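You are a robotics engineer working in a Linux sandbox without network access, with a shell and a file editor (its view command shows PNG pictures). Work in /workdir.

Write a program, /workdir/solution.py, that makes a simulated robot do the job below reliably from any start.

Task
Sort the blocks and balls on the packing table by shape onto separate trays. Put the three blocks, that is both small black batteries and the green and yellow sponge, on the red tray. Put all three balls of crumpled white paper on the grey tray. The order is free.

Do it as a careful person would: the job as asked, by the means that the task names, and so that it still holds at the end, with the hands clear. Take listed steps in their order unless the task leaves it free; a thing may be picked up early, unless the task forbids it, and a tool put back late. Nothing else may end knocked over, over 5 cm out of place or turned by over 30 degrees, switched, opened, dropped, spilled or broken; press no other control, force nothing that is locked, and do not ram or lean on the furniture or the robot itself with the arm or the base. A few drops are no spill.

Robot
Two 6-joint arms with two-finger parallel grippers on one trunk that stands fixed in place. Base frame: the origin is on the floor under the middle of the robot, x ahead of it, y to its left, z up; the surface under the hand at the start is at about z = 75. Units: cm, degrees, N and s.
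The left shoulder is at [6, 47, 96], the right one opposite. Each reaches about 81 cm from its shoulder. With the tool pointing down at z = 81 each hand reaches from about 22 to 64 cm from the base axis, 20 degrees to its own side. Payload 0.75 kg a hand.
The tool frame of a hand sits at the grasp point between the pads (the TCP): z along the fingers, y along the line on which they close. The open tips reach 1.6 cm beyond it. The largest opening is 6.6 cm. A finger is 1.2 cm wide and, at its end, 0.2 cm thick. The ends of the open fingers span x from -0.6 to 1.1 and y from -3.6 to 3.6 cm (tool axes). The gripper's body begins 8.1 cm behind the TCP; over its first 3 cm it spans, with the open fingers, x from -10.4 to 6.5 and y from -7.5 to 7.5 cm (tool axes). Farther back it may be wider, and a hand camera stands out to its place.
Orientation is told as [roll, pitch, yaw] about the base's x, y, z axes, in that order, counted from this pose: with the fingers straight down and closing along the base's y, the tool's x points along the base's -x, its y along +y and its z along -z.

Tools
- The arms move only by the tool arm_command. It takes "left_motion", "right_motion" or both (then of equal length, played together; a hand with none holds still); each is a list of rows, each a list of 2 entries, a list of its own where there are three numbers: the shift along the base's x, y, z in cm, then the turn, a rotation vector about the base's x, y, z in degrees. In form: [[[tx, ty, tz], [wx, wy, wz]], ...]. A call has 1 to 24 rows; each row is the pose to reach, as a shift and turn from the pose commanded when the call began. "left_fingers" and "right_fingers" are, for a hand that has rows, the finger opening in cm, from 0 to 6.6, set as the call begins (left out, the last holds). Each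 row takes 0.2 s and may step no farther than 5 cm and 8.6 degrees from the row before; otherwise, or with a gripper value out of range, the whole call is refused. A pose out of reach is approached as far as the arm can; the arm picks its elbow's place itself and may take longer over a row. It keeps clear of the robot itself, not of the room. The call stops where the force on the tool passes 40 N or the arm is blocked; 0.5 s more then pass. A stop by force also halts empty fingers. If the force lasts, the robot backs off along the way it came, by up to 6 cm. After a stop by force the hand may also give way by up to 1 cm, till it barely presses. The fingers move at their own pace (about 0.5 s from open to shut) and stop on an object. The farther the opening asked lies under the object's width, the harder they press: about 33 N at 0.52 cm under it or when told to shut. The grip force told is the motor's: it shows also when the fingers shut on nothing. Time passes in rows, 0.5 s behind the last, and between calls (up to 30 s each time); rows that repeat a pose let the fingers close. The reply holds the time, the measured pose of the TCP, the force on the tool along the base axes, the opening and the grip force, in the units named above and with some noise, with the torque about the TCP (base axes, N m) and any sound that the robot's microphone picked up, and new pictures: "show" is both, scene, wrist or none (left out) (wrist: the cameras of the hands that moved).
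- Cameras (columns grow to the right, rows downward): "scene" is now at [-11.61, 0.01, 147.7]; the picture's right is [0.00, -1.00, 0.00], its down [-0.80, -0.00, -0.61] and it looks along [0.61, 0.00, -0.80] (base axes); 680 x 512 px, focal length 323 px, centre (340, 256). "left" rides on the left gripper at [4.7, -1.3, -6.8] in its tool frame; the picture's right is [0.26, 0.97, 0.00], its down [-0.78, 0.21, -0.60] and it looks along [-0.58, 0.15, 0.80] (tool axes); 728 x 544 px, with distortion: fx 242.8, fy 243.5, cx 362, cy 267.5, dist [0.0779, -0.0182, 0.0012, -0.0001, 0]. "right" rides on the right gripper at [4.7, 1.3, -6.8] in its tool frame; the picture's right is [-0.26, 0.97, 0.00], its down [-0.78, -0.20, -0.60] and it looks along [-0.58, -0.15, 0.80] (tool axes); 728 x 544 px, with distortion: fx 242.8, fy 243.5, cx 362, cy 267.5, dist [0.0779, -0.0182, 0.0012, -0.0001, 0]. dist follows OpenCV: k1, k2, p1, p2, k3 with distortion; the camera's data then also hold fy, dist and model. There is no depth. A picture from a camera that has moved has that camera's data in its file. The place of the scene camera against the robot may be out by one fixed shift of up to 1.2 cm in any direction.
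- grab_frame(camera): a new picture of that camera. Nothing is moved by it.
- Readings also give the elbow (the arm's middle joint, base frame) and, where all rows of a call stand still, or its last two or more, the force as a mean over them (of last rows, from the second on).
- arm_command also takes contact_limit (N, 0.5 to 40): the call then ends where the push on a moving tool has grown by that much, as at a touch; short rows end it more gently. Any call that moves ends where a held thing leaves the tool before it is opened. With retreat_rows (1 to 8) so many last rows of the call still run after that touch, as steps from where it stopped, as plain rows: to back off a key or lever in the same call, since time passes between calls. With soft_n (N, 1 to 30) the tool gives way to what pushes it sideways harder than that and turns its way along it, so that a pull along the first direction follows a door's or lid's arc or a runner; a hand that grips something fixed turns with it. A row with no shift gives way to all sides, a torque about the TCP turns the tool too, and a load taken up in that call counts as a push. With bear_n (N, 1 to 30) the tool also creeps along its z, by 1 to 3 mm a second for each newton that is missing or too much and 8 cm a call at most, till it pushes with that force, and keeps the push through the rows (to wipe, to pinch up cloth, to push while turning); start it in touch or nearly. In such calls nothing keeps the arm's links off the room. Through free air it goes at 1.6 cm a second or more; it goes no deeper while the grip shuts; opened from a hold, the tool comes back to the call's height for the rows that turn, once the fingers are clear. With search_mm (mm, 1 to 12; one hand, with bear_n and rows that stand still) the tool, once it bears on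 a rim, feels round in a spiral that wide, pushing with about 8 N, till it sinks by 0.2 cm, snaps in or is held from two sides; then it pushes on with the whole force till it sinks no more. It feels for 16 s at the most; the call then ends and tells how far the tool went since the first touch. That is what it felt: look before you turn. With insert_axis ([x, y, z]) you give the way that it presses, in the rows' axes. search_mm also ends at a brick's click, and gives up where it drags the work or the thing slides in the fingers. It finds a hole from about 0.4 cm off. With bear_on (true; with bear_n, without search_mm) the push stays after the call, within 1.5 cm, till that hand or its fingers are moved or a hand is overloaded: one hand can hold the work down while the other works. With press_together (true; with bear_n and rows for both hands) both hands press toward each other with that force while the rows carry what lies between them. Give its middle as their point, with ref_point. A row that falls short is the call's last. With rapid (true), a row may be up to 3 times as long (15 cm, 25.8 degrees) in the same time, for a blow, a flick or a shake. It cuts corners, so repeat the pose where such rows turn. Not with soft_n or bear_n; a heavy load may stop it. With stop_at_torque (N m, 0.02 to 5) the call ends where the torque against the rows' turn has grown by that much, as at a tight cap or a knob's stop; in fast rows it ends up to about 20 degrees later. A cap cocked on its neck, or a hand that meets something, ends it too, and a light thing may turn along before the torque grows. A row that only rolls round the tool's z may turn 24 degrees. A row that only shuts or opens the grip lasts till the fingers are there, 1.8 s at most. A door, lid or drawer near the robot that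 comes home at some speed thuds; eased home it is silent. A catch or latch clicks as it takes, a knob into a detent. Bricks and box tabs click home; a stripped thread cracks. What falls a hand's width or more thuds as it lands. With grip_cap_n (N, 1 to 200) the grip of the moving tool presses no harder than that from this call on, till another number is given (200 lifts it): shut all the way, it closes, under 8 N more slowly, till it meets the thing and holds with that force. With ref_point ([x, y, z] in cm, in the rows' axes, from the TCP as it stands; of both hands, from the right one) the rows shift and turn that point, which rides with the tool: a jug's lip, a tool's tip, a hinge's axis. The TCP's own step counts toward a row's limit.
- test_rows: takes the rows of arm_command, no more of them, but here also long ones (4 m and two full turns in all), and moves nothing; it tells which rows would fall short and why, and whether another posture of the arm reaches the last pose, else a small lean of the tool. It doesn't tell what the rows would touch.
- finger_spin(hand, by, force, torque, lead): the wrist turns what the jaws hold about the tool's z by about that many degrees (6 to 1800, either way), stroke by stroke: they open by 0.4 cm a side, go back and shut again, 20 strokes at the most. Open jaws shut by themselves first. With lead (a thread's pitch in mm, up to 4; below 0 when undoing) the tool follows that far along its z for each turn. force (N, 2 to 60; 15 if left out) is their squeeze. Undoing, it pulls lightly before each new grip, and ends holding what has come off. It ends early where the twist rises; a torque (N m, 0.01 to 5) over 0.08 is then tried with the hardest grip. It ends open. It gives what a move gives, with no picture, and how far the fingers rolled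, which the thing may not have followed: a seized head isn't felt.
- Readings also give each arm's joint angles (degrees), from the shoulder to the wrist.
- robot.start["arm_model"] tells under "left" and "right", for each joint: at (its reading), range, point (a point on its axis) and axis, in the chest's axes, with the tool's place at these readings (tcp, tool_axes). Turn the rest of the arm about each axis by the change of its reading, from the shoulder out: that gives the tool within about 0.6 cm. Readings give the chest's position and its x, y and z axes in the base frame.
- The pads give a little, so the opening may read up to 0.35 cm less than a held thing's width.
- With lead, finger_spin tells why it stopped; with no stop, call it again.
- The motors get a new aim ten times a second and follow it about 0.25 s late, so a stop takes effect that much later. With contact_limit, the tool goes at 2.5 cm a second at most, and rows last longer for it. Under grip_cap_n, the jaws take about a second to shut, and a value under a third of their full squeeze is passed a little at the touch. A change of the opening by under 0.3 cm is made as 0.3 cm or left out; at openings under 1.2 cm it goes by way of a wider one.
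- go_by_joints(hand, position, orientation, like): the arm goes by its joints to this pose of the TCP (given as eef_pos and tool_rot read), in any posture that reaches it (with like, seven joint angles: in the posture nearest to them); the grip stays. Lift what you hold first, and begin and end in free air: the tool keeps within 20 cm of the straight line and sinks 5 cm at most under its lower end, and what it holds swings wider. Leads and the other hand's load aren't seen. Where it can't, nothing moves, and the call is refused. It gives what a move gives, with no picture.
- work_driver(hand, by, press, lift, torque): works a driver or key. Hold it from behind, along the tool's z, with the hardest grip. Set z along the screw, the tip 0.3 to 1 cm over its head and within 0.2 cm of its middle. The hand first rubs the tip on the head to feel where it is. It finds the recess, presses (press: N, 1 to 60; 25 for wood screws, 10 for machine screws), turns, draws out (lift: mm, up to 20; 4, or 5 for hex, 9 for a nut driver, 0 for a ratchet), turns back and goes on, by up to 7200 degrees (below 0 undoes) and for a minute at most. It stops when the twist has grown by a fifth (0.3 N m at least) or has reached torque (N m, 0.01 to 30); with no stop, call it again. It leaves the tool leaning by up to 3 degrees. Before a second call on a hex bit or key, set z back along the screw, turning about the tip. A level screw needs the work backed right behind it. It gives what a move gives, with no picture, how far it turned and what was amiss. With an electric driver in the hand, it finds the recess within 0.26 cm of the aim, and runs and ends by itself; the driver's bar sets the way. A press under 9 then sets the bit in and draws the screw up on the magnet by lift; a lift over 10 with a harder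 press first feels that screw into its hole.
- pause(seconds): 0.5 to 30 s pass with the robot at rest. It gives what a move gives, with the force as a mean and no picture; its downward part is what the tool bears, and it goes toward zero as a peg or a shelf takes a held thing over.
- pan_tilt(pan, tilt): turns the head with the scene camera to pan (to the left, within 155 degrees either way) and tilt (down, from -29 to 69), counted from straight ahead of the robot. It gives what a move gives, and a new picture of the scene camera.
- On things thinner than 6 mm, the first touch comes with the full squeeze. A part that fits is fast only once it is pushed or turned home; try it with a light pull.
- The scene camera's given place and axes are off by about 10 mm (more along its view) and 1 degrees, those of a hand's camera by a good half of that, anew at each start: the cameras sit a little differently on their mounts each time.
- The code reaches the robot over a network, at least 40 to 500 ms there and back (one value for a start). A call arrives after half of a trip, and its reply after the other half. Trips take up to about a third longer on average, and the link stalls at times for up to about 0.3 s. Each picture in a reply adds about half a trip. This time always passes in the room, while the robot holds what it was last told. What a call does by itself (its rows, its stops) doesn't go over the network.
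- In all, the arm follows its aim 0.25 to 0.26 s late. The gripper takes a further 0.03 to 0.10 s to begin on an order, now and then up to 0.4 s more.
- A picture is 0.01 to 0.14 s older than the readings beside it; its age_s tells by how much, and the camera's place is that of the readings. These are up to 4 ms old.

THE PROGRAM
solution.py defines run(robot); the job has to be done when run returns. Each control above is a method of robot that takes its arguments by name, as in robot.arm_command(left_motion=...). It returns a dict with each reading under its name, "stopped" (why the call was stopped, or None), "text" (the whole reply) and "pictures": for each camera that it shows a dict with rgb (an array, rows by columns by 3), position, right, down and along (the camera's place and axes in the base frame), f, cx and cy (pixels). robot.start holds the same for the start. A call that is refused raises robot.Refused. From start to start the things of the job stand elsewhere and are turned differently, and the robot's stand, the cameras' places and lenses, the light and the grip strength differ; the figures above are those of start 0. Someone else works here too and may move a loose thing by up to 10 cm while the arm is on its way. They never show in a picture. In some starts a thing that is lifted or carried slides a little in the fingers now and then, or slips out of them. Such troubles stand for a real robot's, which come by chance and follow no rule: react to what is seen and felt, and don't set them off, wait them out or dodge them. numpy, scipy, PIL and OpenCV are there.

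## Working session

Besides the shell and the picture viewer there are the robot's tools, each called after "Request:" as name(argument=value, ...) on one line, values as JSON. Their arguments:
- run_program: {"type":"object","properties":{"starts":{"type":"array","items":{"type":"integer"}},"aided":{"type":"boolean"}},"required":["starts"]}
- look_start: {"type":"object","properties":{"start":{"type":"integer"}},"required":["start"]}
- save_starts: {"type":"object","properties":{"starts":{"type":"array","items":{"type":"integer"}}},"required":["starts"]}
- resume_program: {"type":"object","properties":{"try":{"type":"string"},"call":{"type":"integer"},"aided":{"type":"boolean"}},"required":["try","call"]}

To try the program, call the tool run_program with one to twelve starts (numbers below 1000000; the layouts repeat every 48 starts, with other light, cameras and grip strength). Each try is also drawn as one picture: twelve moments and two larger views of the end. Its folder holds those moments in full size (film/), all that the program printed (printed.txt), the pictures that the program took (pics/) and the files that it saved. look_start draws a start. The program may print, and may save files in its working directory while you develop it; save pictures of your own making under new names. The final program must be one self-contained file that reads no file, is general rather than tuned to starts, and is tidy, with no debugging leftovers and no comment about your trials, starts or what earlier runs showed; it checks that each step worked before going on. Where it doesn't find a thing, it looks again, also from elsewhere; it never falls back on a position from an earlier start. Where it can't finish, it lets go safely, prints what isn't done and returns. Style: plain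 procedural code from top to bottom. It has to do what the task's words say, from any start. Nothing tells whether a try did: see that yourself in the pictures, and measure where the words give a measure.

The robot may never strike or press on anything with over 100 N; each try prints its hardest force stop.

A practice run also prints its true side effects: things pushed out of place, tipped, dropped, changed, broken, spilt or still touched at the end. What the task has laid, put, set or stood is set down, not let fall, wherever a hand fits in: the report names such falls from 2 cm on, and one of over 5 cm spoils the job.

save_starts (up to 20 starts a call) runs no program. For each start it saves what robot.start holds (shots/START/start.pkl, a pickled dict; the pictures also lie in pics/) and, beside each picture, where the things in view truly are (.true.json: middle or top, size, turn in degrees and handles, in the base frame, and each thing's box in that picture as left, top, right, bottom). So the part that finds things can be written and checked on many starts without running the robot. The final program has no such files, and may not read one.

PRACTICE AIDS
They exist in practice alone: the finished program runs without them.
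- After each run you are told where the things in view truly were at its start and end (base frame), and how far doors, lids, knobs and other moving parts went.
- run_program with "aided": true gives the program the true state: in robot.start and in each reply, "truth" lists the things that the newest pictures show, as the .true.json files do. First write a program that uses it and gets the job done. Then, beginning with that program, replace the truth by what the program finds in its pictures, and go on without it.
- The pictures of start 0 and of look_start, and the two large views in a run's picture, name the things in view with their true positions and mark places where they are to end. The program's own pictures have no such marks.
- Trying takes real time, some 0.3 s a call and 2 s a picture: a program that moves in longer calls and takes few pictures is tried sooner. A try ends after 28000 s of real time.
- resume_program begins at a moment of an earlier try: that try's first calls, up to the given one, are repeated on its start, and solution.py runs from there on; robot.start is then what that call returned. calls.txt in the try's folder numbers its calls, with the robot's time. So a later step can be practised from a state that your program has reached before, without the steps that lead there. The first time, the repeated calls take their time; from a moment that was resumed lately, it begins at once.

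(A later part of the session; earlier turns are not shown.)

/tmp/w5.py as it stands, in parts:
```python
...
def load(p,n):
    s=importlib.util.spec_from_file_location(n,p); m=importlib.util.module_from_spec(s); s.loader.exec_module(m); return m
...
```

```bash
cd /workdir && awk '/FORCED DROP ball/{f=1} f' runs/071_start110/trace.txt | grep -vE "^  #|^(CARRY|SINK|REALIGN|FIT_M)" | sed "s/({'red.*'todo'/todo/; s/ s[0-9.]* v[0-9.]* c[0-9/]*//g" | cut -c1-260 | head -48
```

```text
FORCED DROP ball
SET_DOWN False
SURVEY todo, ['ball[27.46, -8.59]y-26', 'battery[39.2, 5.71]y-72', 'ball[53.63, 14.51]y13'], 'done', ['battery[47.84, -12.75]y40', 'long ball[54.09, 6.68]y-11'])
PLAN ball[53.63, 14.51]y13 left via=None o0 cost 0.2 grip [313.0, 6.0, 0.0] put [52.3, 15.1] [-33.0, 2.0, 0.0]
SIGHT ball[49.1, 13.5]y72
SIGHT ball[52.29, 14.25]y12
SIGHT ball[53.54, 12.89]y-5
SIGHT ball[49.5, 12.35]y40
SIGHT ball[52.65, 14.5]y17
SIGHT battery[48.96, 13.11]y25
HOME_IN None
TAKE None
SURVEY todo, ['ball[27.57, -8.61]y-27', 'battery[39.18, 5.74]y-72', 'ball[53.61, 14.57]y11'], 'done', ['battery[47.77, -12.77]y40', 'long ball[54.19, 6.69]y-12'])
PLAN ball[53.61, 14.57]y11 left via=None o0 cost 0.2 grip [311.0, 6.0, 0.0] put [52.3, 15.1] [-33.0, 2.0, 0.0]
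SIGHT ball[49.29, 13.5]y17
SIGHT ball[52.25, 14.3]y-1
SIGHT None
HOME_IN None
TAKE None
SURVEY todo, ['ball[27.46, -8.62]y-22', 'battery[39.17, 5.69]y-73', 'ball[53.61, 14.57]y11'], 'done', ['battery[47.77, -12.78]y40', 'long ball[54.23, 6.65]y-12'])
PLAN ball[27.46, -8.62]y-22 left via=None o0 cost 2.0 grip [278.0, 12.0, 0.0] put [61.3, 14.6] [-18.0, 24.0, 0.0]
SIGHT ball[28.08, -9.5]y83
SIGHT ball[28.06, -9.34]y84
HOME_IN ([28.06, -9.34], [-82.0, 14.0, 0.0])
TAKE ([28.04, -9.73, 77.24], [-82.0, 14.0, 0.0])
SET_DOWN True
SURVEY todo, ['battery[39.47, 5.71]y-73', 'ball[53.63, 14.6]y14'], 'done', ['battery[48.04, -12.79]y40', 'long ball[54.3, 6.84]y-11', 'ball[63.55, 14.06]y16'])
PLAN battery[39.47, 5.71]y-73 right via=None o0 cost 2.0 grip [107.0, 16.0, -10.0] put [56.0, -15.3] [52.0, 12.0, 0.0]
SIGHT battery[39.55, 5.29]y-77
SIGHT battery[39.44, 5.4]y-77
HOME_IN ([39.41, 5.39], [103.0, 14.0, -10.0])
TAKE ([39.39, 5.15, 77.62], [102.0, 14.0, -10.0])
SET_DOWN True
SURVEY todo, ['ball[53.49, 14.59]y22'], 'done', ['battery[48.04, -12.88]y38', 'long ball[54.26, 6.8]y-12', 'battery[56.73, -15.37]y54', 'ball[63.42, 14.06]y14'])
PLAN ball[53.49, 14.59]y22 left via=None o0 cost 1.1 grip [37.0, 0.0, -10.0] put [52.3, 15.1] [-33.0, 2.0, 0.0]
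SIGHT ball[52.28, 14.54]y12
SIGHT battery[49.07, 12.14]y66
HOME_IN None
TAKE None
SURVEY todo, [], 'done', ['ball[53.57, 14.57]y17', 'battery[48.07, -12.81]y37', 'battery[56.77, -15.36]y52', 'ball[63.43, 14.07]y14', 'long ball[54.25, 6.84]y-12'])
SEARCH todo, ['sponge[46.28, -39.27]y-0'], 'done', ['ball[53.57, 14.57]y17', 'battery[48.07, -12.81]y37', 'battery[56.77, -15.36]y52', 'ball[63.43, 14.07]y14', 'long ball[54.25, 6.84]y-12'])
PLAN sponge[46.28, -39.27]y-0 right via=None o2.4 cost 12.9 grip [-0.0, 0.0, 0.0] put [48.7, -19.8] [22.0, 0.0, 0.0]
SIGHT sponge[44.86, -38.72]y-1
SIGHT sponge[44.87, -38.6]y-1
HOME_IN ([44.87, -38.56], [-1.0, 0.0, 0.0])
SLIDE 1.0 [8.14, -0.46, 0.84, -0.1, 0.0, 0.24, -0.84] [19.9, 2.8] []
SLIDE 1.0 [7.88, -0.08, 0.55, -0.1, 0.0, 0.08, -0.66] [20.8, 2.9] []
SLIDE 1.0 [7.22, 0.11, -0.68, -0.1, 0.0, 0.01, -0.66] [23.8, 3.2] []
```

```bash
cd /workdir && python3 - <<'E'
import pickle,cv2,numpy as np,re
L=pickle.load(open('runs/071_start110/log.pkl','rb')); T=open('runs/071_start110/trace.txt').read().split('\n')
i0=[i for i,l in enumerate(T) if 'FORCED DROP ball' in l][0]; ims=[]; n=None
for l in T[i0:]:
    m=re.match(r'  #(\d+) grab_frame',l)
    if m: n=int(m.group(1))
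    if l.startswith('SIGHT') and len(ims)<8:
        im=cv2.imdecode(L[n][2]['pictures']['left']['png'],1)[...,::-1][40:340,190:540].copy()
        cv2.putText(im,f'{n} '+l[6:30],(4,16),0,0.5,(0,255,255),1); ims.append(im)
cv2.imwrite('/tmp/a.png',np.vstack([np.hstack(ims[:4]),np.hstack(ims[4:])]))
E
```

```text
(no output)
```

View /tmp/a.png

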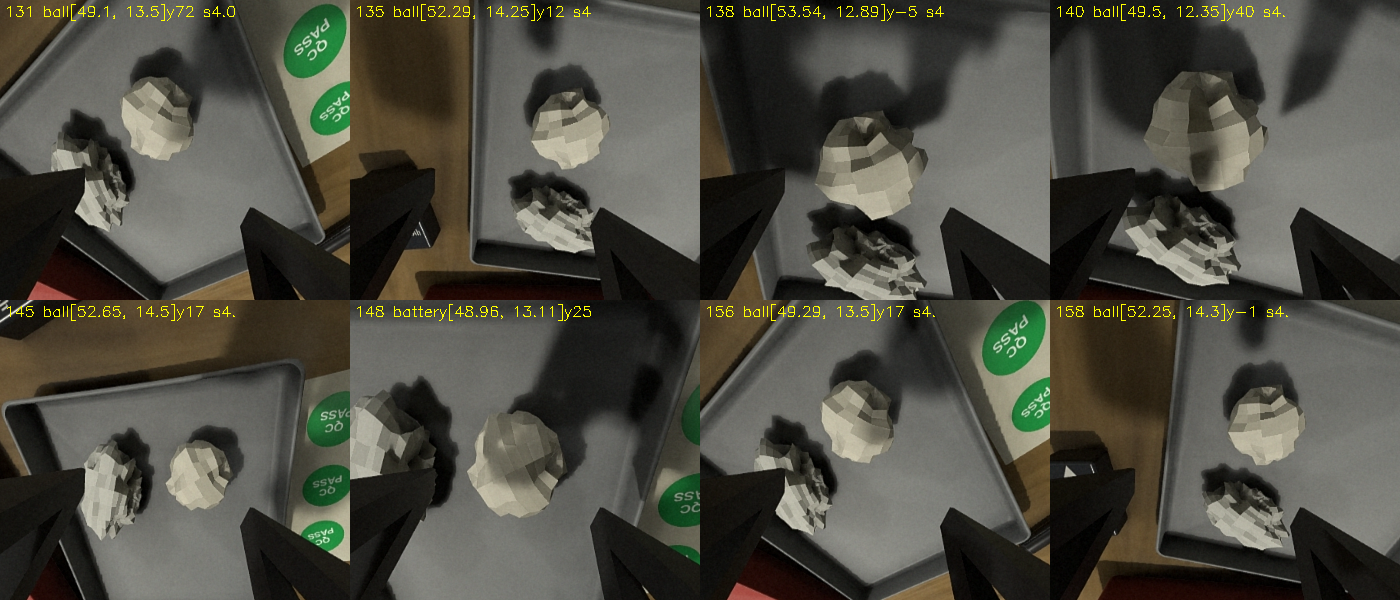

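```bash
cd /workdir && cat parts/d_move.py
```

```text
# ---------------------------------------------------------------- moving
# "job" holds the robot, its last readings and what has been learnt about the cameras and things.

def pose_of(reply, hand):
    """A hand's place and its axes."""
    rotation = Rotation.from_euler("xyz", reply[hand + "_tool_rot"], degrees=True).as_matrix()
    return np.array(reply[hand + "_eef_pos"], float), rotation @ DOWN


def position(job, hand):
    return pose_of(job["reply"], hand)[0]


def turn_of(job, hand):
    _, across, fingers = pose_of(job["reply"], hand)[1].T
    yaw = np.degrees(np.arctan2(-across[0], across[1]))
    return make_turn(yaw, *np.degrees(np.arcsin([fingers[:2] @ heading(yaw)[0], across[2]])))


def holds(job, hand):
    return job["grips"][hand] and job["reply"][hand + "_width"] > 1.0


def command(job, hand, rows, fingers=None, **options):
    """Plays rows and returns why they were stopped, if they were."""
    if fingers is not None:
        options[hand + "_fingers"] = float(fingers)
        job["grips"][hand] = fingers == 0
    job["reply"] = job["robot"].arm_command(**{hand + "_motion": rows}, **options)
    return job["reply"]["stopped"]


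def move(job, hand, goal, turn, step=4.0, **options):
    """Goes straight to a pose, turning the way round that the wrist allows. The rows count from
    the commanded pose, so a move by the measured error also takes up the joints' lag."""
    start, ends = position(job, hand), np.array([turn_of(job, hand), turn])
    bearings = bearing(hand, [start, goal])
    ends[:, 0] = bearings + wrap(ends[:, 0] - bearings)
    distance, angle = np.linalg.norm(goal - start), np.linalg.norm(ends[1] - ends[0])
    count = int(np.ceil(max(distance / step, angle / min(7.0, 5 * step), 1)))
    places = np.linspace(start, goal, count + 1)
    turns = Rotation.from_matrix(tool_axes(np.linspace(*ends, count + 1)))
    for first in range(0, count, 24):
        rows = [[(places[i] - places[first]).tolist(), (turns[i] * turns[first].inv()).as_rotvec(degrees=True).tolist()]
                for i in range(first + 1, min(first + 24, count) + 1)]
        stopped = command(job, hand, rows, **options)
        if stopped:
            return stopped
    return None


def settle(job, hand, goal, turn, across, tries):
    """Nudges the hand until it reads close to the pose, above all across the fingers.
    Friction swallows small nudges, so each aims a little beyond."""
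    left = at_height(heading(turn[0])[1], 0.0)
    for _ in range(tries):
        error = goal - position(job, hand)
        if abs(error @ left) < across and np.linalg.norm(error) < 0.5:
            break
        stopped = move(job, hand, goal + 0.1 * np.sign(error @ left) * left, turn, 1.0)
        if stopped:
            return stopped
    return None


def sink(job, hand, goal, turn, way=UP):
    """Lowers the hand along a way to the goal, a centimetre at a time, unless something bears it.
    Friction hides a touch in the force alone, so a hand that stalls tells it. Returns the height left."""
    moving, stalls, held = False, 0, holds(job, hand)
    for _ in range(18):
        left = position(job, hand)[2] - goal[2]
        if left < 0.3 or holds(job, hand) != held:
            break
        asked = min(left, 1.0)
        stopped = move(job, hand, goal + (left - asked) * way / way[2], turn, 0.5)
        stalled = left - (position(job, hand)[2] - goal[2]) < 0.45 * asked
        stalls = stalls + 1 if stalled else 0
        borne = job["reply"][hand + "_wrist_force"][2] > (11 if stalled and moving else 20)
        if stopped or borne or stalls > (0 if moving and left < 1.0 else 3):
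            break
        moving = moving or not stalled
    return position(job, hand)[2] - goal[2]


def set_fingers(job, hand, opening, rows=3, **options):
    command(job, hand, [[[0, 0, 0], [0, 0, 0]]] * rows, opening, **options)


def open_wide(job, hand):
    """Fingers that open on the move or against a thing may stop short; a stroke at rest takes them all the way."""
    for opening in (OPEN - 0.8, OPEN):
        set_fingers(job, hand, opening)


def rise(job, hand, height, step=2.0):
    """Goes straight up to a height, if below it. The first centimetres of a command only undo the friction."""
    held = holds(job, hand)
    for _ in range(3):
        climb = height - position(job, hand)[2]
        count = int(np.ceil(climb / step))
        if climb < 1 or holds(job, hand) != held:
            break
        command(job, hand, [[[0, 0, climb * (i + 1) / count], [0, 0, 0]] for i in range(count)])


def park(job, hand):
    """Takes an empty hand up and aside, out of the scene camera's view of the work. A wrist that has
    flipped over on the way is turned back."""
    goal = np.array([33.0, 52.0 * HANDS[hand], 103.0])
    for _ in range(3):
        if np.linalg.norm(goal - position(job, hand)) < 5:
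            break
        rise(job, hand, CARRY_HEIGHT + 2)
        here = position(job, hand)
        if here[0] > 42:
            move(job, hand, np.array([38.0, here[1] + 8 * HANDS[hand], 95.0]), make_turn(bearing(hand, here), 5.0))
        move(job, hand, goal, make_turn(0.0, 0.0), fingers=OPEN)
    if abs(job["reply"][hand + "_joint angles"][4]) > 90:
        with contextlib.suppress(job["robot"].Refused):
            job["reply"] = job["robot"].go_by_joints(hand=hand, position=goal.tolist(), orientation=[0, 0, 0],
                                                     like=job["robot"].start[hand + "_joint angles"])


# ---------------------------------------------------------------- looking

def scene_shift(job):
    """From what the scene camera shows to where the hands find it, by all measurements so far."""
    return np.median(job["shifts"], 0) if job["shifts"] else np.zeros(2)


def scene_view(job):
    cam = camera_of(job["robot"].grab_frame(camera="scene")["pictures"]["scene"])
    cam["at"][:2] += scene_shift(job)
    return add_colours(cam, 0.7)


def hand_view(job, hand):
    """A picture by the camera of an empty hand, with the fingers masked. The first few tell how
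    the camera sits. The hand creeps after a move, so its place is read anew from the camera's."""
    frames, opening = job["frames"][hand], job["reply"][hand + "_width"]
    tcp, axes = pose_of(job["robot"].start, hand)
    picture = job["robot"].grab_frame(camera=hand)["pictures"][hand]
    if len(frames) < 5 and opening > OPEN - 0.03:
        frames.append(picture)
        job["mount"][hand] = fit_mount(frames, tcp, axes)
    then, now = (camera_of(shot, job["mount"][hand]) for shot in (frames[0], picture))
    job["reply"] = {**job["reply"], hand + "_eef_pos": now["at"] + then["axes"] @ (tcp - then["at"]) @ now["axes"]}
    return add_colours(now, 1.5, ~finger_mask(then, tcp, axes, opening))


def look_at(job, hand, xy, height):
    """Brings a hand as near over a place as it reaches with ease, and takes a picture."""
    yaw = bearing(hand, xy)
    poses = [(at_height(xy - short * heading(yaw)[0], height), make_turn(yaw, lean))
             for short in range(0, 50, 2) for lean in (0.0, 5.0, 10.0)]
    move(job, hand, *min(poses, key=lambda pose: max(strain(hand, *pose), 0.5)))
    return hand_view(job, hand)


def near_corner(tray, side):
    return tray["at"] + np.multiply(tray["size"], [-0.5, side / 2]) @ np.array(heading(tray["yaw"]))


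def align_scene(job, tray):
    """The scene camera is centimetres off. Each hand looks at its near corner of the red tray from
    close by, which tells the shift between what that camera shows and where the hands go."""
    shifts = []
    for hand, side in HANDS.items():
        look_at(job, hand, near_corner(tray, side), 99.0)
        cam, seen = look_at(job, hand, near_corner(tray, side), 91.0), tray
        for _ in range(2):
            seen = fit_tray(cam, seen, near_corner(seen, side), 10.0)
        shift = near_corner(seen, side) - near_corner(tray, side)
        if seen["covered"] > max(40, 4 * seen["clash"]) and np.linalg.norm(shift) < 7:
            shifts.append(shift)
        park(job, hand)
    if not shifts or np.linalg.norm(shifts[0] - shifts[-1]) > 3:
        return False
    job["shifts"].append(np.mean(shifts, 0))
    job["known"] = [{**thing, "at": thing["at"] + scene_shift(job)} for thing in job["known"]]
    return True


def realign_scene(job, way, found):
    """Where a hand finds a thing tells the scene camera's shift anew, unless the thing has been moved.
    The place to put it follows."""
    error, before = found["at"] - way["thing"]["at"], scene_shift(job)
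    if np.linalg.norm(error) < 3.5:
        job["shifts"].append(before + error)
        way["put"] = way["put"][0] + scene_shift(job) - before, way["put"][1]


def sort_out(job, trays, fixed, things):
    """Tells the things that are still to do from those that are done, and passes on what is known
    of them. A thing that was set down in its tray counts even while it can't be made out there;
    one that has slipped from the fingers is still to do, wherever it fell."""
    for thing in things:
        fresh = {"tried": [], "relayed": 0, "placed": False, "fell": thing["tray"] == job["fell"]}
        old = same_place(thing, job["known"]) or {**thing, **fresh}
        thing.update({key: old[key] for key in fresh}, edge=job["edge"],
                     sure=max(thing["sure"], old["sure"] * (old["kind"] == thing["kind"])))
    for name in trays:
        unseen = [old for old in job["known"] if old["placed"] and old["tray"] == name and not same_place(old, things)]
        things = things + unseen[:max(PER_TRAY - sum(thing["tray"] == name for thing in things), 0)]
    job["known"] = things
    view = {"trays": trays, "fixed": list(fixed), "todo": [], "done": []}
    for thing in things:
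        inside = tray_under(thing["at"], trays) == thing["tray"]
        hopeful = len(thing["tried"]) < (TRIES_IN_TRAY if inside else TRIES)
        view["done" if inside and not thing["fell"] else "todo" if hopeful else "fixed"].append(thing)
    return view


def survey(job):
    """What the scene camera shows of the trays and things, or None if it finds no trays however it is turned."""
    for pan, tilt in ((None, None), (0, 46), (18, 50), (-18, 50), (0, 60)):
        if pan is not None:
            job["reply"] = job["robot"].pan_tilt(pan=pan, tilt=tilt)
        cam = scene_view(job)
        trays = find_trays(cam)
        if trays:
            job["edge"] = table_front(cam)
            fixed = fixed_boxes(trays) + find_overhangs(cam, trays["red"]) + job["blocked"]
            return sort_out(job, trays, fixed, find_things(cam, grid(12, 90, -66, 66, 0.25), trays, job["known"]))
    return None


def search(job, view):
    """Looks over the table and the trays with the hands' cameras for things that the survey missed."""
    things = list(job["known"])
    for hand, side in HANDS.items():
        places = [np.array([x, side * y]) for x, y in ((42, 42), (27, 36), (26, 18), (26, 0), (38, 0), (40, 20))]
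        for xy in places + [tray["at"] - [6, 0] for tray in view["trays"].values()]:
            cam = look_at(job, hand, xy, 97.0)
            x, y, _ = position(job, hand)
            for thing in find_things(cam, grid(x - 20, x + 25, y - 24, y + 24, 0.15), view["trays"], things):
                count = sum(other["tray"] == thing["tray"] and len(other.get("tried", [])) < TRIES for other in things)
                if count < PER_TRAY and thing["shown"] > 0.8 and not same_place(thing, things, 5.5):
                    things.append(thing)
        park(job, hand)
    return sort_out(job, view["trays"], view["fixed"], things)


def sight(job, hand, thing, trays, within):
    """The thing as the hand's camera shows it now, or None if there is none at its place."""
    cam, (x, y) = hand_view(job, hand), thing["at"]
    if 0 < box_distance(thing["at"], trays["grey"]) < 10:
        trays = {**trays, "grey": fit_tray(cam, trays["grey"], thing["at"], 20.0, spare=6.5)}
    known = [thing] + [old for old in job["known"] if not same_place(old, [thing])]
    seen = find_things(cam, grid(x - 18, x + 18, y - 18, y + 18, 0.1), trays, known)
    seen = same_place(thing, [other for other in seen if other["shown"] > 0.5], within)
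    if thing["kind"] == "sponge":
        guesses = [thing] + ([{**thing, **seen}] if seen and seen["kind"] == "sponge" else [])
        fits = [fit_sponge(cam, guess, guess["at"]) for guess in guesses]
        sponge = min(fits, key=lambda fit: fit["clash"] - fit["covered"])
        if sponge["covered"] > max(20, 4 * sponge["clash"]):
            return sponge
    return seen and {**thing, **seen}


# ---------------------------------------------------------------- handling

def home_in(job, view, way):
    """Brings the open fingers right over the thing by the hand's camera, first from afar, then from close by.
    Returns the thing as seen and the turn to grip it with, or None if it is not as planned."""
    hand, offset, thing, turn = way["hand"], way["offset"], way["thing"], way["grip"]
    kind, seen, afar, opening = thing["kind"], thing, None, OPEN
    move(job, hand, backed_off(grip_point(thing["at"], turn, offset), turn, LOOK_BACK) + 3 * UP, turn, fingers=OPEN)
    for _ in range(6):
        tcp = grip_point(seen["at"], turn, offset)
        lowest = placed(finger_points(opening), tcp, turn)[:, 2].min()
        back = LOOK_BACK if afar is None else (thing["top"] + 1.3 - lowest) / -tool_axes(turn)[2, 2]
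        goal = backed_off(tcp, turn, back)
        if move(job, hand, goal, turn, 1.5, fingers=opening) or settle(job, hand, goal, turn, 0.4, 2):
            return None
        before, seen = seen, sight(job, hand, seen, view["trays"], 5.0 + len(thing["tried"]))
        if seen is None or seen["kind"] != kind:
            thing.update(seen or {})
            return None
        twist = 0.0 if kind == "ball" else wrap(seen["yaw"] - turn[0], 180)
        jump = np.linalg.norm(seen["at"] - before["at"])
        if afar is not None and jump < 1.8 and abs(twist) < 12:
            # The hand's true tilt differs from its reading, so the place drifts as the hand comes nearer.
            across = heading(turn[0])[1]
            drift = np.clip((seen["at"] - afar) @ across, -0.6, 0.6) * 2.5 / (LOOK_BACK - back)
            return {**seen, "at": seen["at"] + drift * across}, turn + [twist, 0, 0]
        shift = seen["at"] - thing["at"]
        boxes = obstacles(view, thing, shift if np.linalg.norm(shift) < 2 else 0.0)
        costs, turns = grip_options(hand, offset, {**seen, "tried": thing["tried"] + [(hand, turn, -1.0)]}, boxes)
        (cost,), (best,) = match_leans(kind, costs, way["put"][1][1:2])
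        if cost > TOO_COSTLY:
            return None
        if np.abs(wrap(turns[best] - turn)).max() > 20 or (afar is not None and jump > 3):
            afar = None
            rise(job, hand, CARRY_HEIGHT)
        elif afar is None:
            afar = seen["at"]
        turn = turns[best]
        room = clearance(placed(finger_points(OPEN), grip_point(seen["at"], turn, offset), turn), boxes)
        opening = OPEN if room > 1.3 else narrow_opening(kind)
    return None


def come_down(job, hand, thing, turn):
    """Lowers the open fingers round a thing till their tips are just over the table, as a ball pops out
    unless it lies well on the pads. Returns the thing if they got down."""
    tcp = backed_off(grip_point(thing["at"], turn, -PAD_MIDDLE * (thing["kind"] == "ball")), turn, -DIP)
    slant = -tool_axes(turn)[:, 2]
    settle(job, hand, tcp + slant * (position(job, hand)[2] - 0.3 - tcp[2]) / slant[2], turn, 0.25, 4)
    return thing if sink(job, hand, tcp, turn, slant) < 0.9 else None


def slide_in(job, hand, sponge, turn, offset):
    """The sponge barely fits between the fingers and flips if one comes down on its edge, so their tips go down at
    its end and slide along its upper edges, a step for each picture. If they push it along, they back off and aim
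    farther to the side that caught. Once astride, they sink. Returns the sponge as last seen if they got round it."""
    def grip_place(offset, lift=SKIM):
        misfit = np.clip(sponge["top"] - KINDS["sponge"]["top"], -1.2, 1.2)
        return grip_point(sponge["at"], turn, offset) + (lift + misfit) * UP

    way = np.sign(offset)
    entry = at_height(grip_place(way * RUN_UP)[:2], position(job, hand)[2] + 2.5)
    open_wide(job, hand)
    if move(job, hand, entry, turn, 1.5) or sink(job, hand, grip_place(way * RUN_UP), turn) > 0.9:
        return None
    first, pushes, caught, astride, sides = sponge, 0, False, False, []
    aim = HANDS[hand] * (0.1 if way > 0 else -0.15)  # The camera looks from one side.
    for _ in range(50):
        before, sponge = sponge, fit_sponge(hand_view(job, hand), sponge, position(job, hand)[:2])
        turned = wrap(sponge["yaw"] - before["yaw"], 180)
        turn = turn + [wrap(sponge["yaw"] - turn[0], 180), 0, 0]
        inward, left = (way * at_height(axis, 0.0) for axis in heading(turn[0]))
        ahead, aside, below = np.array([inward, left, -UP]) @ (grip_place(0, 0.3) + aim * left - position(job, hand))
        pushed = not caught and ahead < 5.8 and (sponge["at"] - before["at"]) @ inward[:2] > 0.32
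        pushes = pushes + 1 if pushed else 0
        if sponge["clash"] > 0.3 * sponge["covered"] or abs(turned) > 20:
            break
        if astride and ahead < SHALLOW_GRIP and below < 0.35:
            return sponge
        if np.linalg.norm(sponge["at"] - first["at"]) > SHOVE:
            break
        caught = pushes > (2 if ahead < SHALLOW_GRIP + 0.6 else 0)
        astride = not caught and ahead < SHALLOW_GRIP + (0.3 if pushed or astride else -0.2)
        if pushed:
            sides.append(np.sign(4 * aside - turned))
            stride = 0.14 if caught and -sides[-1] not in sides else 0.07
            aim = np.clip(aim + sides[-1] * stride, -0.35, 0.35)
        next_ahead = RUN_UP - 0.8 if caught else max(ahead - 0.65, min(ahead, abs(offset)))
        goal = grip_place(way * next_ahead, 0.3 if astride else SKIM) + aim * left
        if move(job, hand, goal, turn, 0.6) or settle(job, hand, goal, turn, 0.4 if caught else 0.1, 8):
            break
    move(job, hand, position(job, hand) - 3 * inward, turn_of(job, hand), 0.6)
    return None


def take(job, view, way):
    """Gets the fingers round the thing, grips and lifts it. Returns the pose it was gripped in, or None."""
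    hand, found = way["hand"], home_in(job, view, way)
    if not found:
        return None
    way["grip"] = found[1]
    realign_scene(job, way, found[0])
    seen = slide_in(job, hand, *found, way["offset"]) if way["offset"] else come_down(job, hand, *found)
    if not seen:
        return None
    set_fingers(job, hand, 0.0, 6, grip_cap_n=seen["force"])
    gripped = position(job, hand), turn_of(job, hand)
    if way["offset"]:
        way["offset"] = (seen["at"] - gripped[0][:2]) @ heading(gripped[1][0])[0]
    if holds(job, hand):
        rise(job, hand, CARRY_HEIGHT, 1.5)
    return gripped if holds(job, hand) else None


def carry(job, hand, xy, turn, via_x):
    """Carries the held thing over a place, by way of the free table. Returns whether it got there."""
    stage = np.array([min(via_x, xy[0]), xy[1], CARRY_HEIGHT])
    for goal, step in ((stage, 3.0), (at_height(xy, CARRY_HEIGHT - 0.7), 2.0)):
        if holds(job, hand):
            move(job, hand, goal, turn, step)
    for _ in range(3):
        if not holds(job, hand) or np.linalg.norm(position(job, hand)[:2] - xy) < 1.0:
            break
        move(job, hand, goal, turn, 1.0)
    return holds(job, hand) and np.linalg.norm(position(job, hand)[:2] - xy) < 1.5


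def let_go(job, hand, opening=OPEN):
    set_fingers(job, hand, min(OPEN, max(opening, job["reply"][hand + "_width"] + 1.2)))
    rise(job, hand, CARRY_HEIGHT, 1.0)


def leave_sponge(job, hand):
    """The open fingers are hardly wider than the sponge, so it would jam between them as they rise. They open
    a centimetre up, which lets it slide down to their tips, and once more a little higher in case it clings."""
    def creep_up(height):
        for _ in range(10):
            climb = height - position(job, hand)[2]
            if climb < 0.35:
                break
            command(job, hand, [[[0, 0, min(climb, 0.8)], [0, 0, 0]]])

    rest = position(job, hand)[2]
    creep_up(rest + 1.15)
    set_fingers(job, hand, OPEN)
    creep_up(rest + 2.6)
    open_wide(job, hand)


def set_down(job, view, way, gripped):
    """Sets the held thing down at its place. If something is in the way there, the thing goes back
    to where it was taken. Returns whether it got to its place."""
    hand, thing, (xy, turn) = way["hand"], way["thing"], way["put"]
    xy, (was_at, was_turn) = short_of(xy, turn[0], way["offset"]), gripped
    rest = max(was_at[2] - TRAY_FLOOR * bool(tray_under(was_at[:2], view["trays"])), GRIP_HEIGHT) + way["floor"] + 0.1
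    front = min(tray["at"][0] - tray["size"][0] / 2 for tray in view["trays"].values()) - 4
    there = (carry(job, hand, xy, turn, front if way["floor"] else np.inf)
             and sink(job, hand, at_height(xy, rest), turn) < 1.8 and holds(job, hand))
    if holds(job, hand) and not there:
        job["blocked"].append(make_box(xy, 0.0, (0.5, 0.5), TABLE + 1))
        rise(job, hand, CARRY_HEIGHT, 1.5)
        carry(job, hand, was_at[:2], was_turn, np.inf)
        if holds(job, hand):
            sink(job, hand, was_at, was_turn)
    job["fell"] = thing["tray"] if not holds(job, hand) and position(job, hand)[2] > rest + 2 else None
    if thing["kind"] == "sponge" and holds(job, hand):
        leave_sponge(job, hand)
    let_go(job, hand, narrow_opening(thing["kind"]))
    return there


def transfer(job, view, way):
    """Takes one thing to its place, and notes how that went."""
    hand, thing = way["hand"], way["thing"]
    gripped = take(job, view, way)
    if gripped and set_down(job, view, way, gripped):
        thing.update(at=way["put"][0], yaw=way["put"][1][0], tried=[], sure=4.0, fell=False,
                     placed=not way["via"] and thing["kind"] != "sponge", relayed=thing["relayed"] + bool(way["via"]))
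    else:
        thing["tried"] = thing["tried"] + [(hand, way["grip"], 3.0)]
        if job["grips"][hand]:
            let_go(job, hand, narrow_opening(thing["kind"]))
    park(job, hand)


def lacking(view):
    """Words for what each tray still lacks."""
    counts = {name: PER_TRAY - sum(thing["tray"] == name for thing in view["done"]) for name in TRAYS}
    return [f"{count} of {PER_TRAY} things not set down on the {name} tray"
            for name, count in counts.items() if count > 0]


def sort_things(job):
    """Does the job. Returns words for what is left undone."""
    for hand in HANDS:
        park(job, hand)
    job["reply"] = job["robot"].pan_tilt(pan=0, tilt=54)
    for _ in range(3):
        view = survey(job)
        if view is None or align_scene(job, view["trays"]["red"]):
            break
    for rounds_left in range(ROUNDS, -1, -1):
        view = survey(job)
        if view is None:
            return ["the trays were not found"]
        if lacking(view) and not view["todo"]:
            view = search(job, view)
        way = rounds_left and view["todo"] and plan(view)
        if not way:
            return lacking(view)
        transfer(job, view, way)


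def run(robot):
    job = {"robot": robot, "reply": robot.start, "grips": dict.fromkeys(HANDS, False),
           "shifts": [], "mount": dict.fromkeys(HANDS, np.zeros(6)), "known": [], "blocked": [], "fell": None,
           "edge": DECK_EDGE, "frames": {hand: [robot.start["pictures"][hand]] for hand in HANDS}}
    try:
        undone = sort_things(job)
    except robot.Refused as refusal:
        undone = [f"the robot refused a move ({refusal})"]
        for hand in HANDS:
            if holds(job, hand):
                sink(job, hand, at_height(position(job, hand)[:2], GRIP_HEIGHT), turn_of(job, hand))
                let_go(job, hand)
            park(job, hand)
    if undone:
        print("Not done: " + "; ".join(undone))
    else:
        print("Done: the blocks are on the red tray, the balls on the grey tray.")
```

```bash
cd /workdir && diff -r old10/parts parts 2>/dev/null || (ls old10; for f in 0_head.py a_camera.py b_see.py c_plan.py d_move.py; do diff old10/$f parts/$f; done); cat dev/build.sh; cat dev/ed.py
```

```text
diff -r old10/parts/0_head.py parts/0_head.py
46a47
> DIP, PAD_MIDDLE = 0.3, 0.25
53c54
< TRIES = 8
---
> TRIES, TRIES_IN_TRAY = 8, 2
diff -r old10/parts/b_see.py parts/b_see.py
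326,327c326,328
<     """The name of the tray that a place lies in, or None."""
<     return next((name for name, tray in trays.items() if box_distance(xy, tray) < -1.5), None)
---
>     """The name of the tray that a place lies in, or None. The far walls are not seen as exactly as the others."""
>     places = xy - np.array([(0, 0), (1, 0)])
>     return next((name for name, tray in trays.items() if box_distance(places, tray).min() < -1.5), None)
diff -r old10/parts/c_plan.py parts/c_plan.py
171c171,172
<     boxes = view["fixed"] + view["done"] + [other for other in view["todo"] if tray_under(other["at"], view["trays"])]
---
>     boxes = view["fixed"] + view["done"]
>     boxes += [other for other in view["todo"] if other is not thing and tray_under(other["at"], view["trays"])]
diff -r old10/parts/d_move.py parts/d_move.py
196c196,197
<     of them. A thing that was set down in its tray counts even while it can't be made out there."""
---
>     of them. A thing that was set down in its tray counts even while it can't be made out there;
>     one that has slipped from the fingers is still to do, wherever it fell."""
198,199c199,201
<         old = same_place(thing, job["known"]) or {**thing, "tried": [], "relayed": 0, "placed": False}
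<         thing.update({key: old[key] for key in ("tried", "relayed", "placed")}, edge=job["edge"],
---
>         fresh = {"tried": [], "relayed": 0, "placed": False, "fell": thing["tray"] == job["fell"]}
>         old = same_place(thing, job["known"]) or {**thing, **fresh}
>         thing.update({key: old[key] for key in fresh}, edge=job["edge"],
207,208c209,211
<         done = tray_under(thing["at"], trays) == thing["tray"]
<         view["done" if done else "todo" if len(thing["tried"]) < TRIES else "fixed"].append(thing)
---
>         inside = tray_under(thing["at"], trays) == thing["tray"]
>         hopeful = len(thing["tried"]) < (TRIES_IN_TRAY if inside else TRIES)
>         view["done" if inside and not thing["fell"] else "todo" if hopeful else "fixed"].append(thing)
303,304c306,309
<     """Lowers the open fingers round a thing. Returns the thing if they got down."""
<     tcp, slant = grip_point(thing["at"], turn, 0), -tool_axes(turn)[:, 2]
---
>     """Lowers the open fingers round a thing till their tips are just over the table, as a ball pops out
>     unless it lies well on the pads. Returns the thing if they got down."""
>     tcp = backed_off(grip_point(thing["at"], turn, -PAD_MIDDLE * (thing["kind"] == "ball")), turn, -DIP)
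>     slant = -tool_axes(turn)[:, 2]
420a426
>     job["fell"] = thing["tray"] if not holds(job, hand) and position(job, hand)[2] > rest + 2 else None
432c438
<         thing.update(at=way["put"][0], yaw=way["put"][1][0], tried=[], sure=4.0,
---
>         thing.update(at=way["put"][0], yaw=way["put"][1][0], tried=[], sure=4.0, fell=False,
444c450,451
<     return [f"the {name} tray lacks {count} of its {PER_TRAY} things" for name, count in counts.items() if count > 0]
---
>     return [f"{count} of {PER_TRAY} things not set down on the {name} tray"
>             for name, count in counts.items() if count > 0]
470c477
<            "shifts": [], "mount": dict.fromkeys(HANDS, np.zeros(6)), "known": [], "blocked": [],
---
>            "shifts": [], "mount": dict.fromkeys(HANDS, np.zeros(6)), "known": [], "blocked": [], "fell": None,
parts
solution.py
cd /workdir; cat parts/0_head.py parts/a_camera.py parts/b_see.py parts/c_plan.py parts/d_move.py > dev/sol.py
if [ "$1" = final ]; then cp dev/sol.py solution.py; else sed '/ahead, aside, below = np.array/r dev/slide_line.txt' dev/sol.py > solution.py; cat dev/wrap.py >> solution.py; fi; python3 -m py_compile solution.py
H,A,B,C,D=('/workdir/parts/'+x+'.py' for x in('0_head','a_camera','b_see','c_plan','d_move'))
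def sub(f,a,b,n=1):
    s=open(f).read(); assert s.count(a)>=1,(f,a); open(f,'w').write(s.replace(a,b) if n==0 else s.replace(a,b,n))
def redef(f,name,text):
    import re
    s=open(f).read(); m=re.search(r'^def '+name+r'\(.*?(?=\n\n\n|\Z)',s,re.S|re.M); open(f,'w').write(s[:m.start()]+text.strip('\n')+s[m.end():])diff: old10/0_head.py: No such file or directory
diff: old10/a_camera.py: No such file or directory
diff: old10/b_see.py: No such file or directory
diff: old10/c_plan.py: No such file or directory
diff: old10/d_move.py: No such file or directory
```

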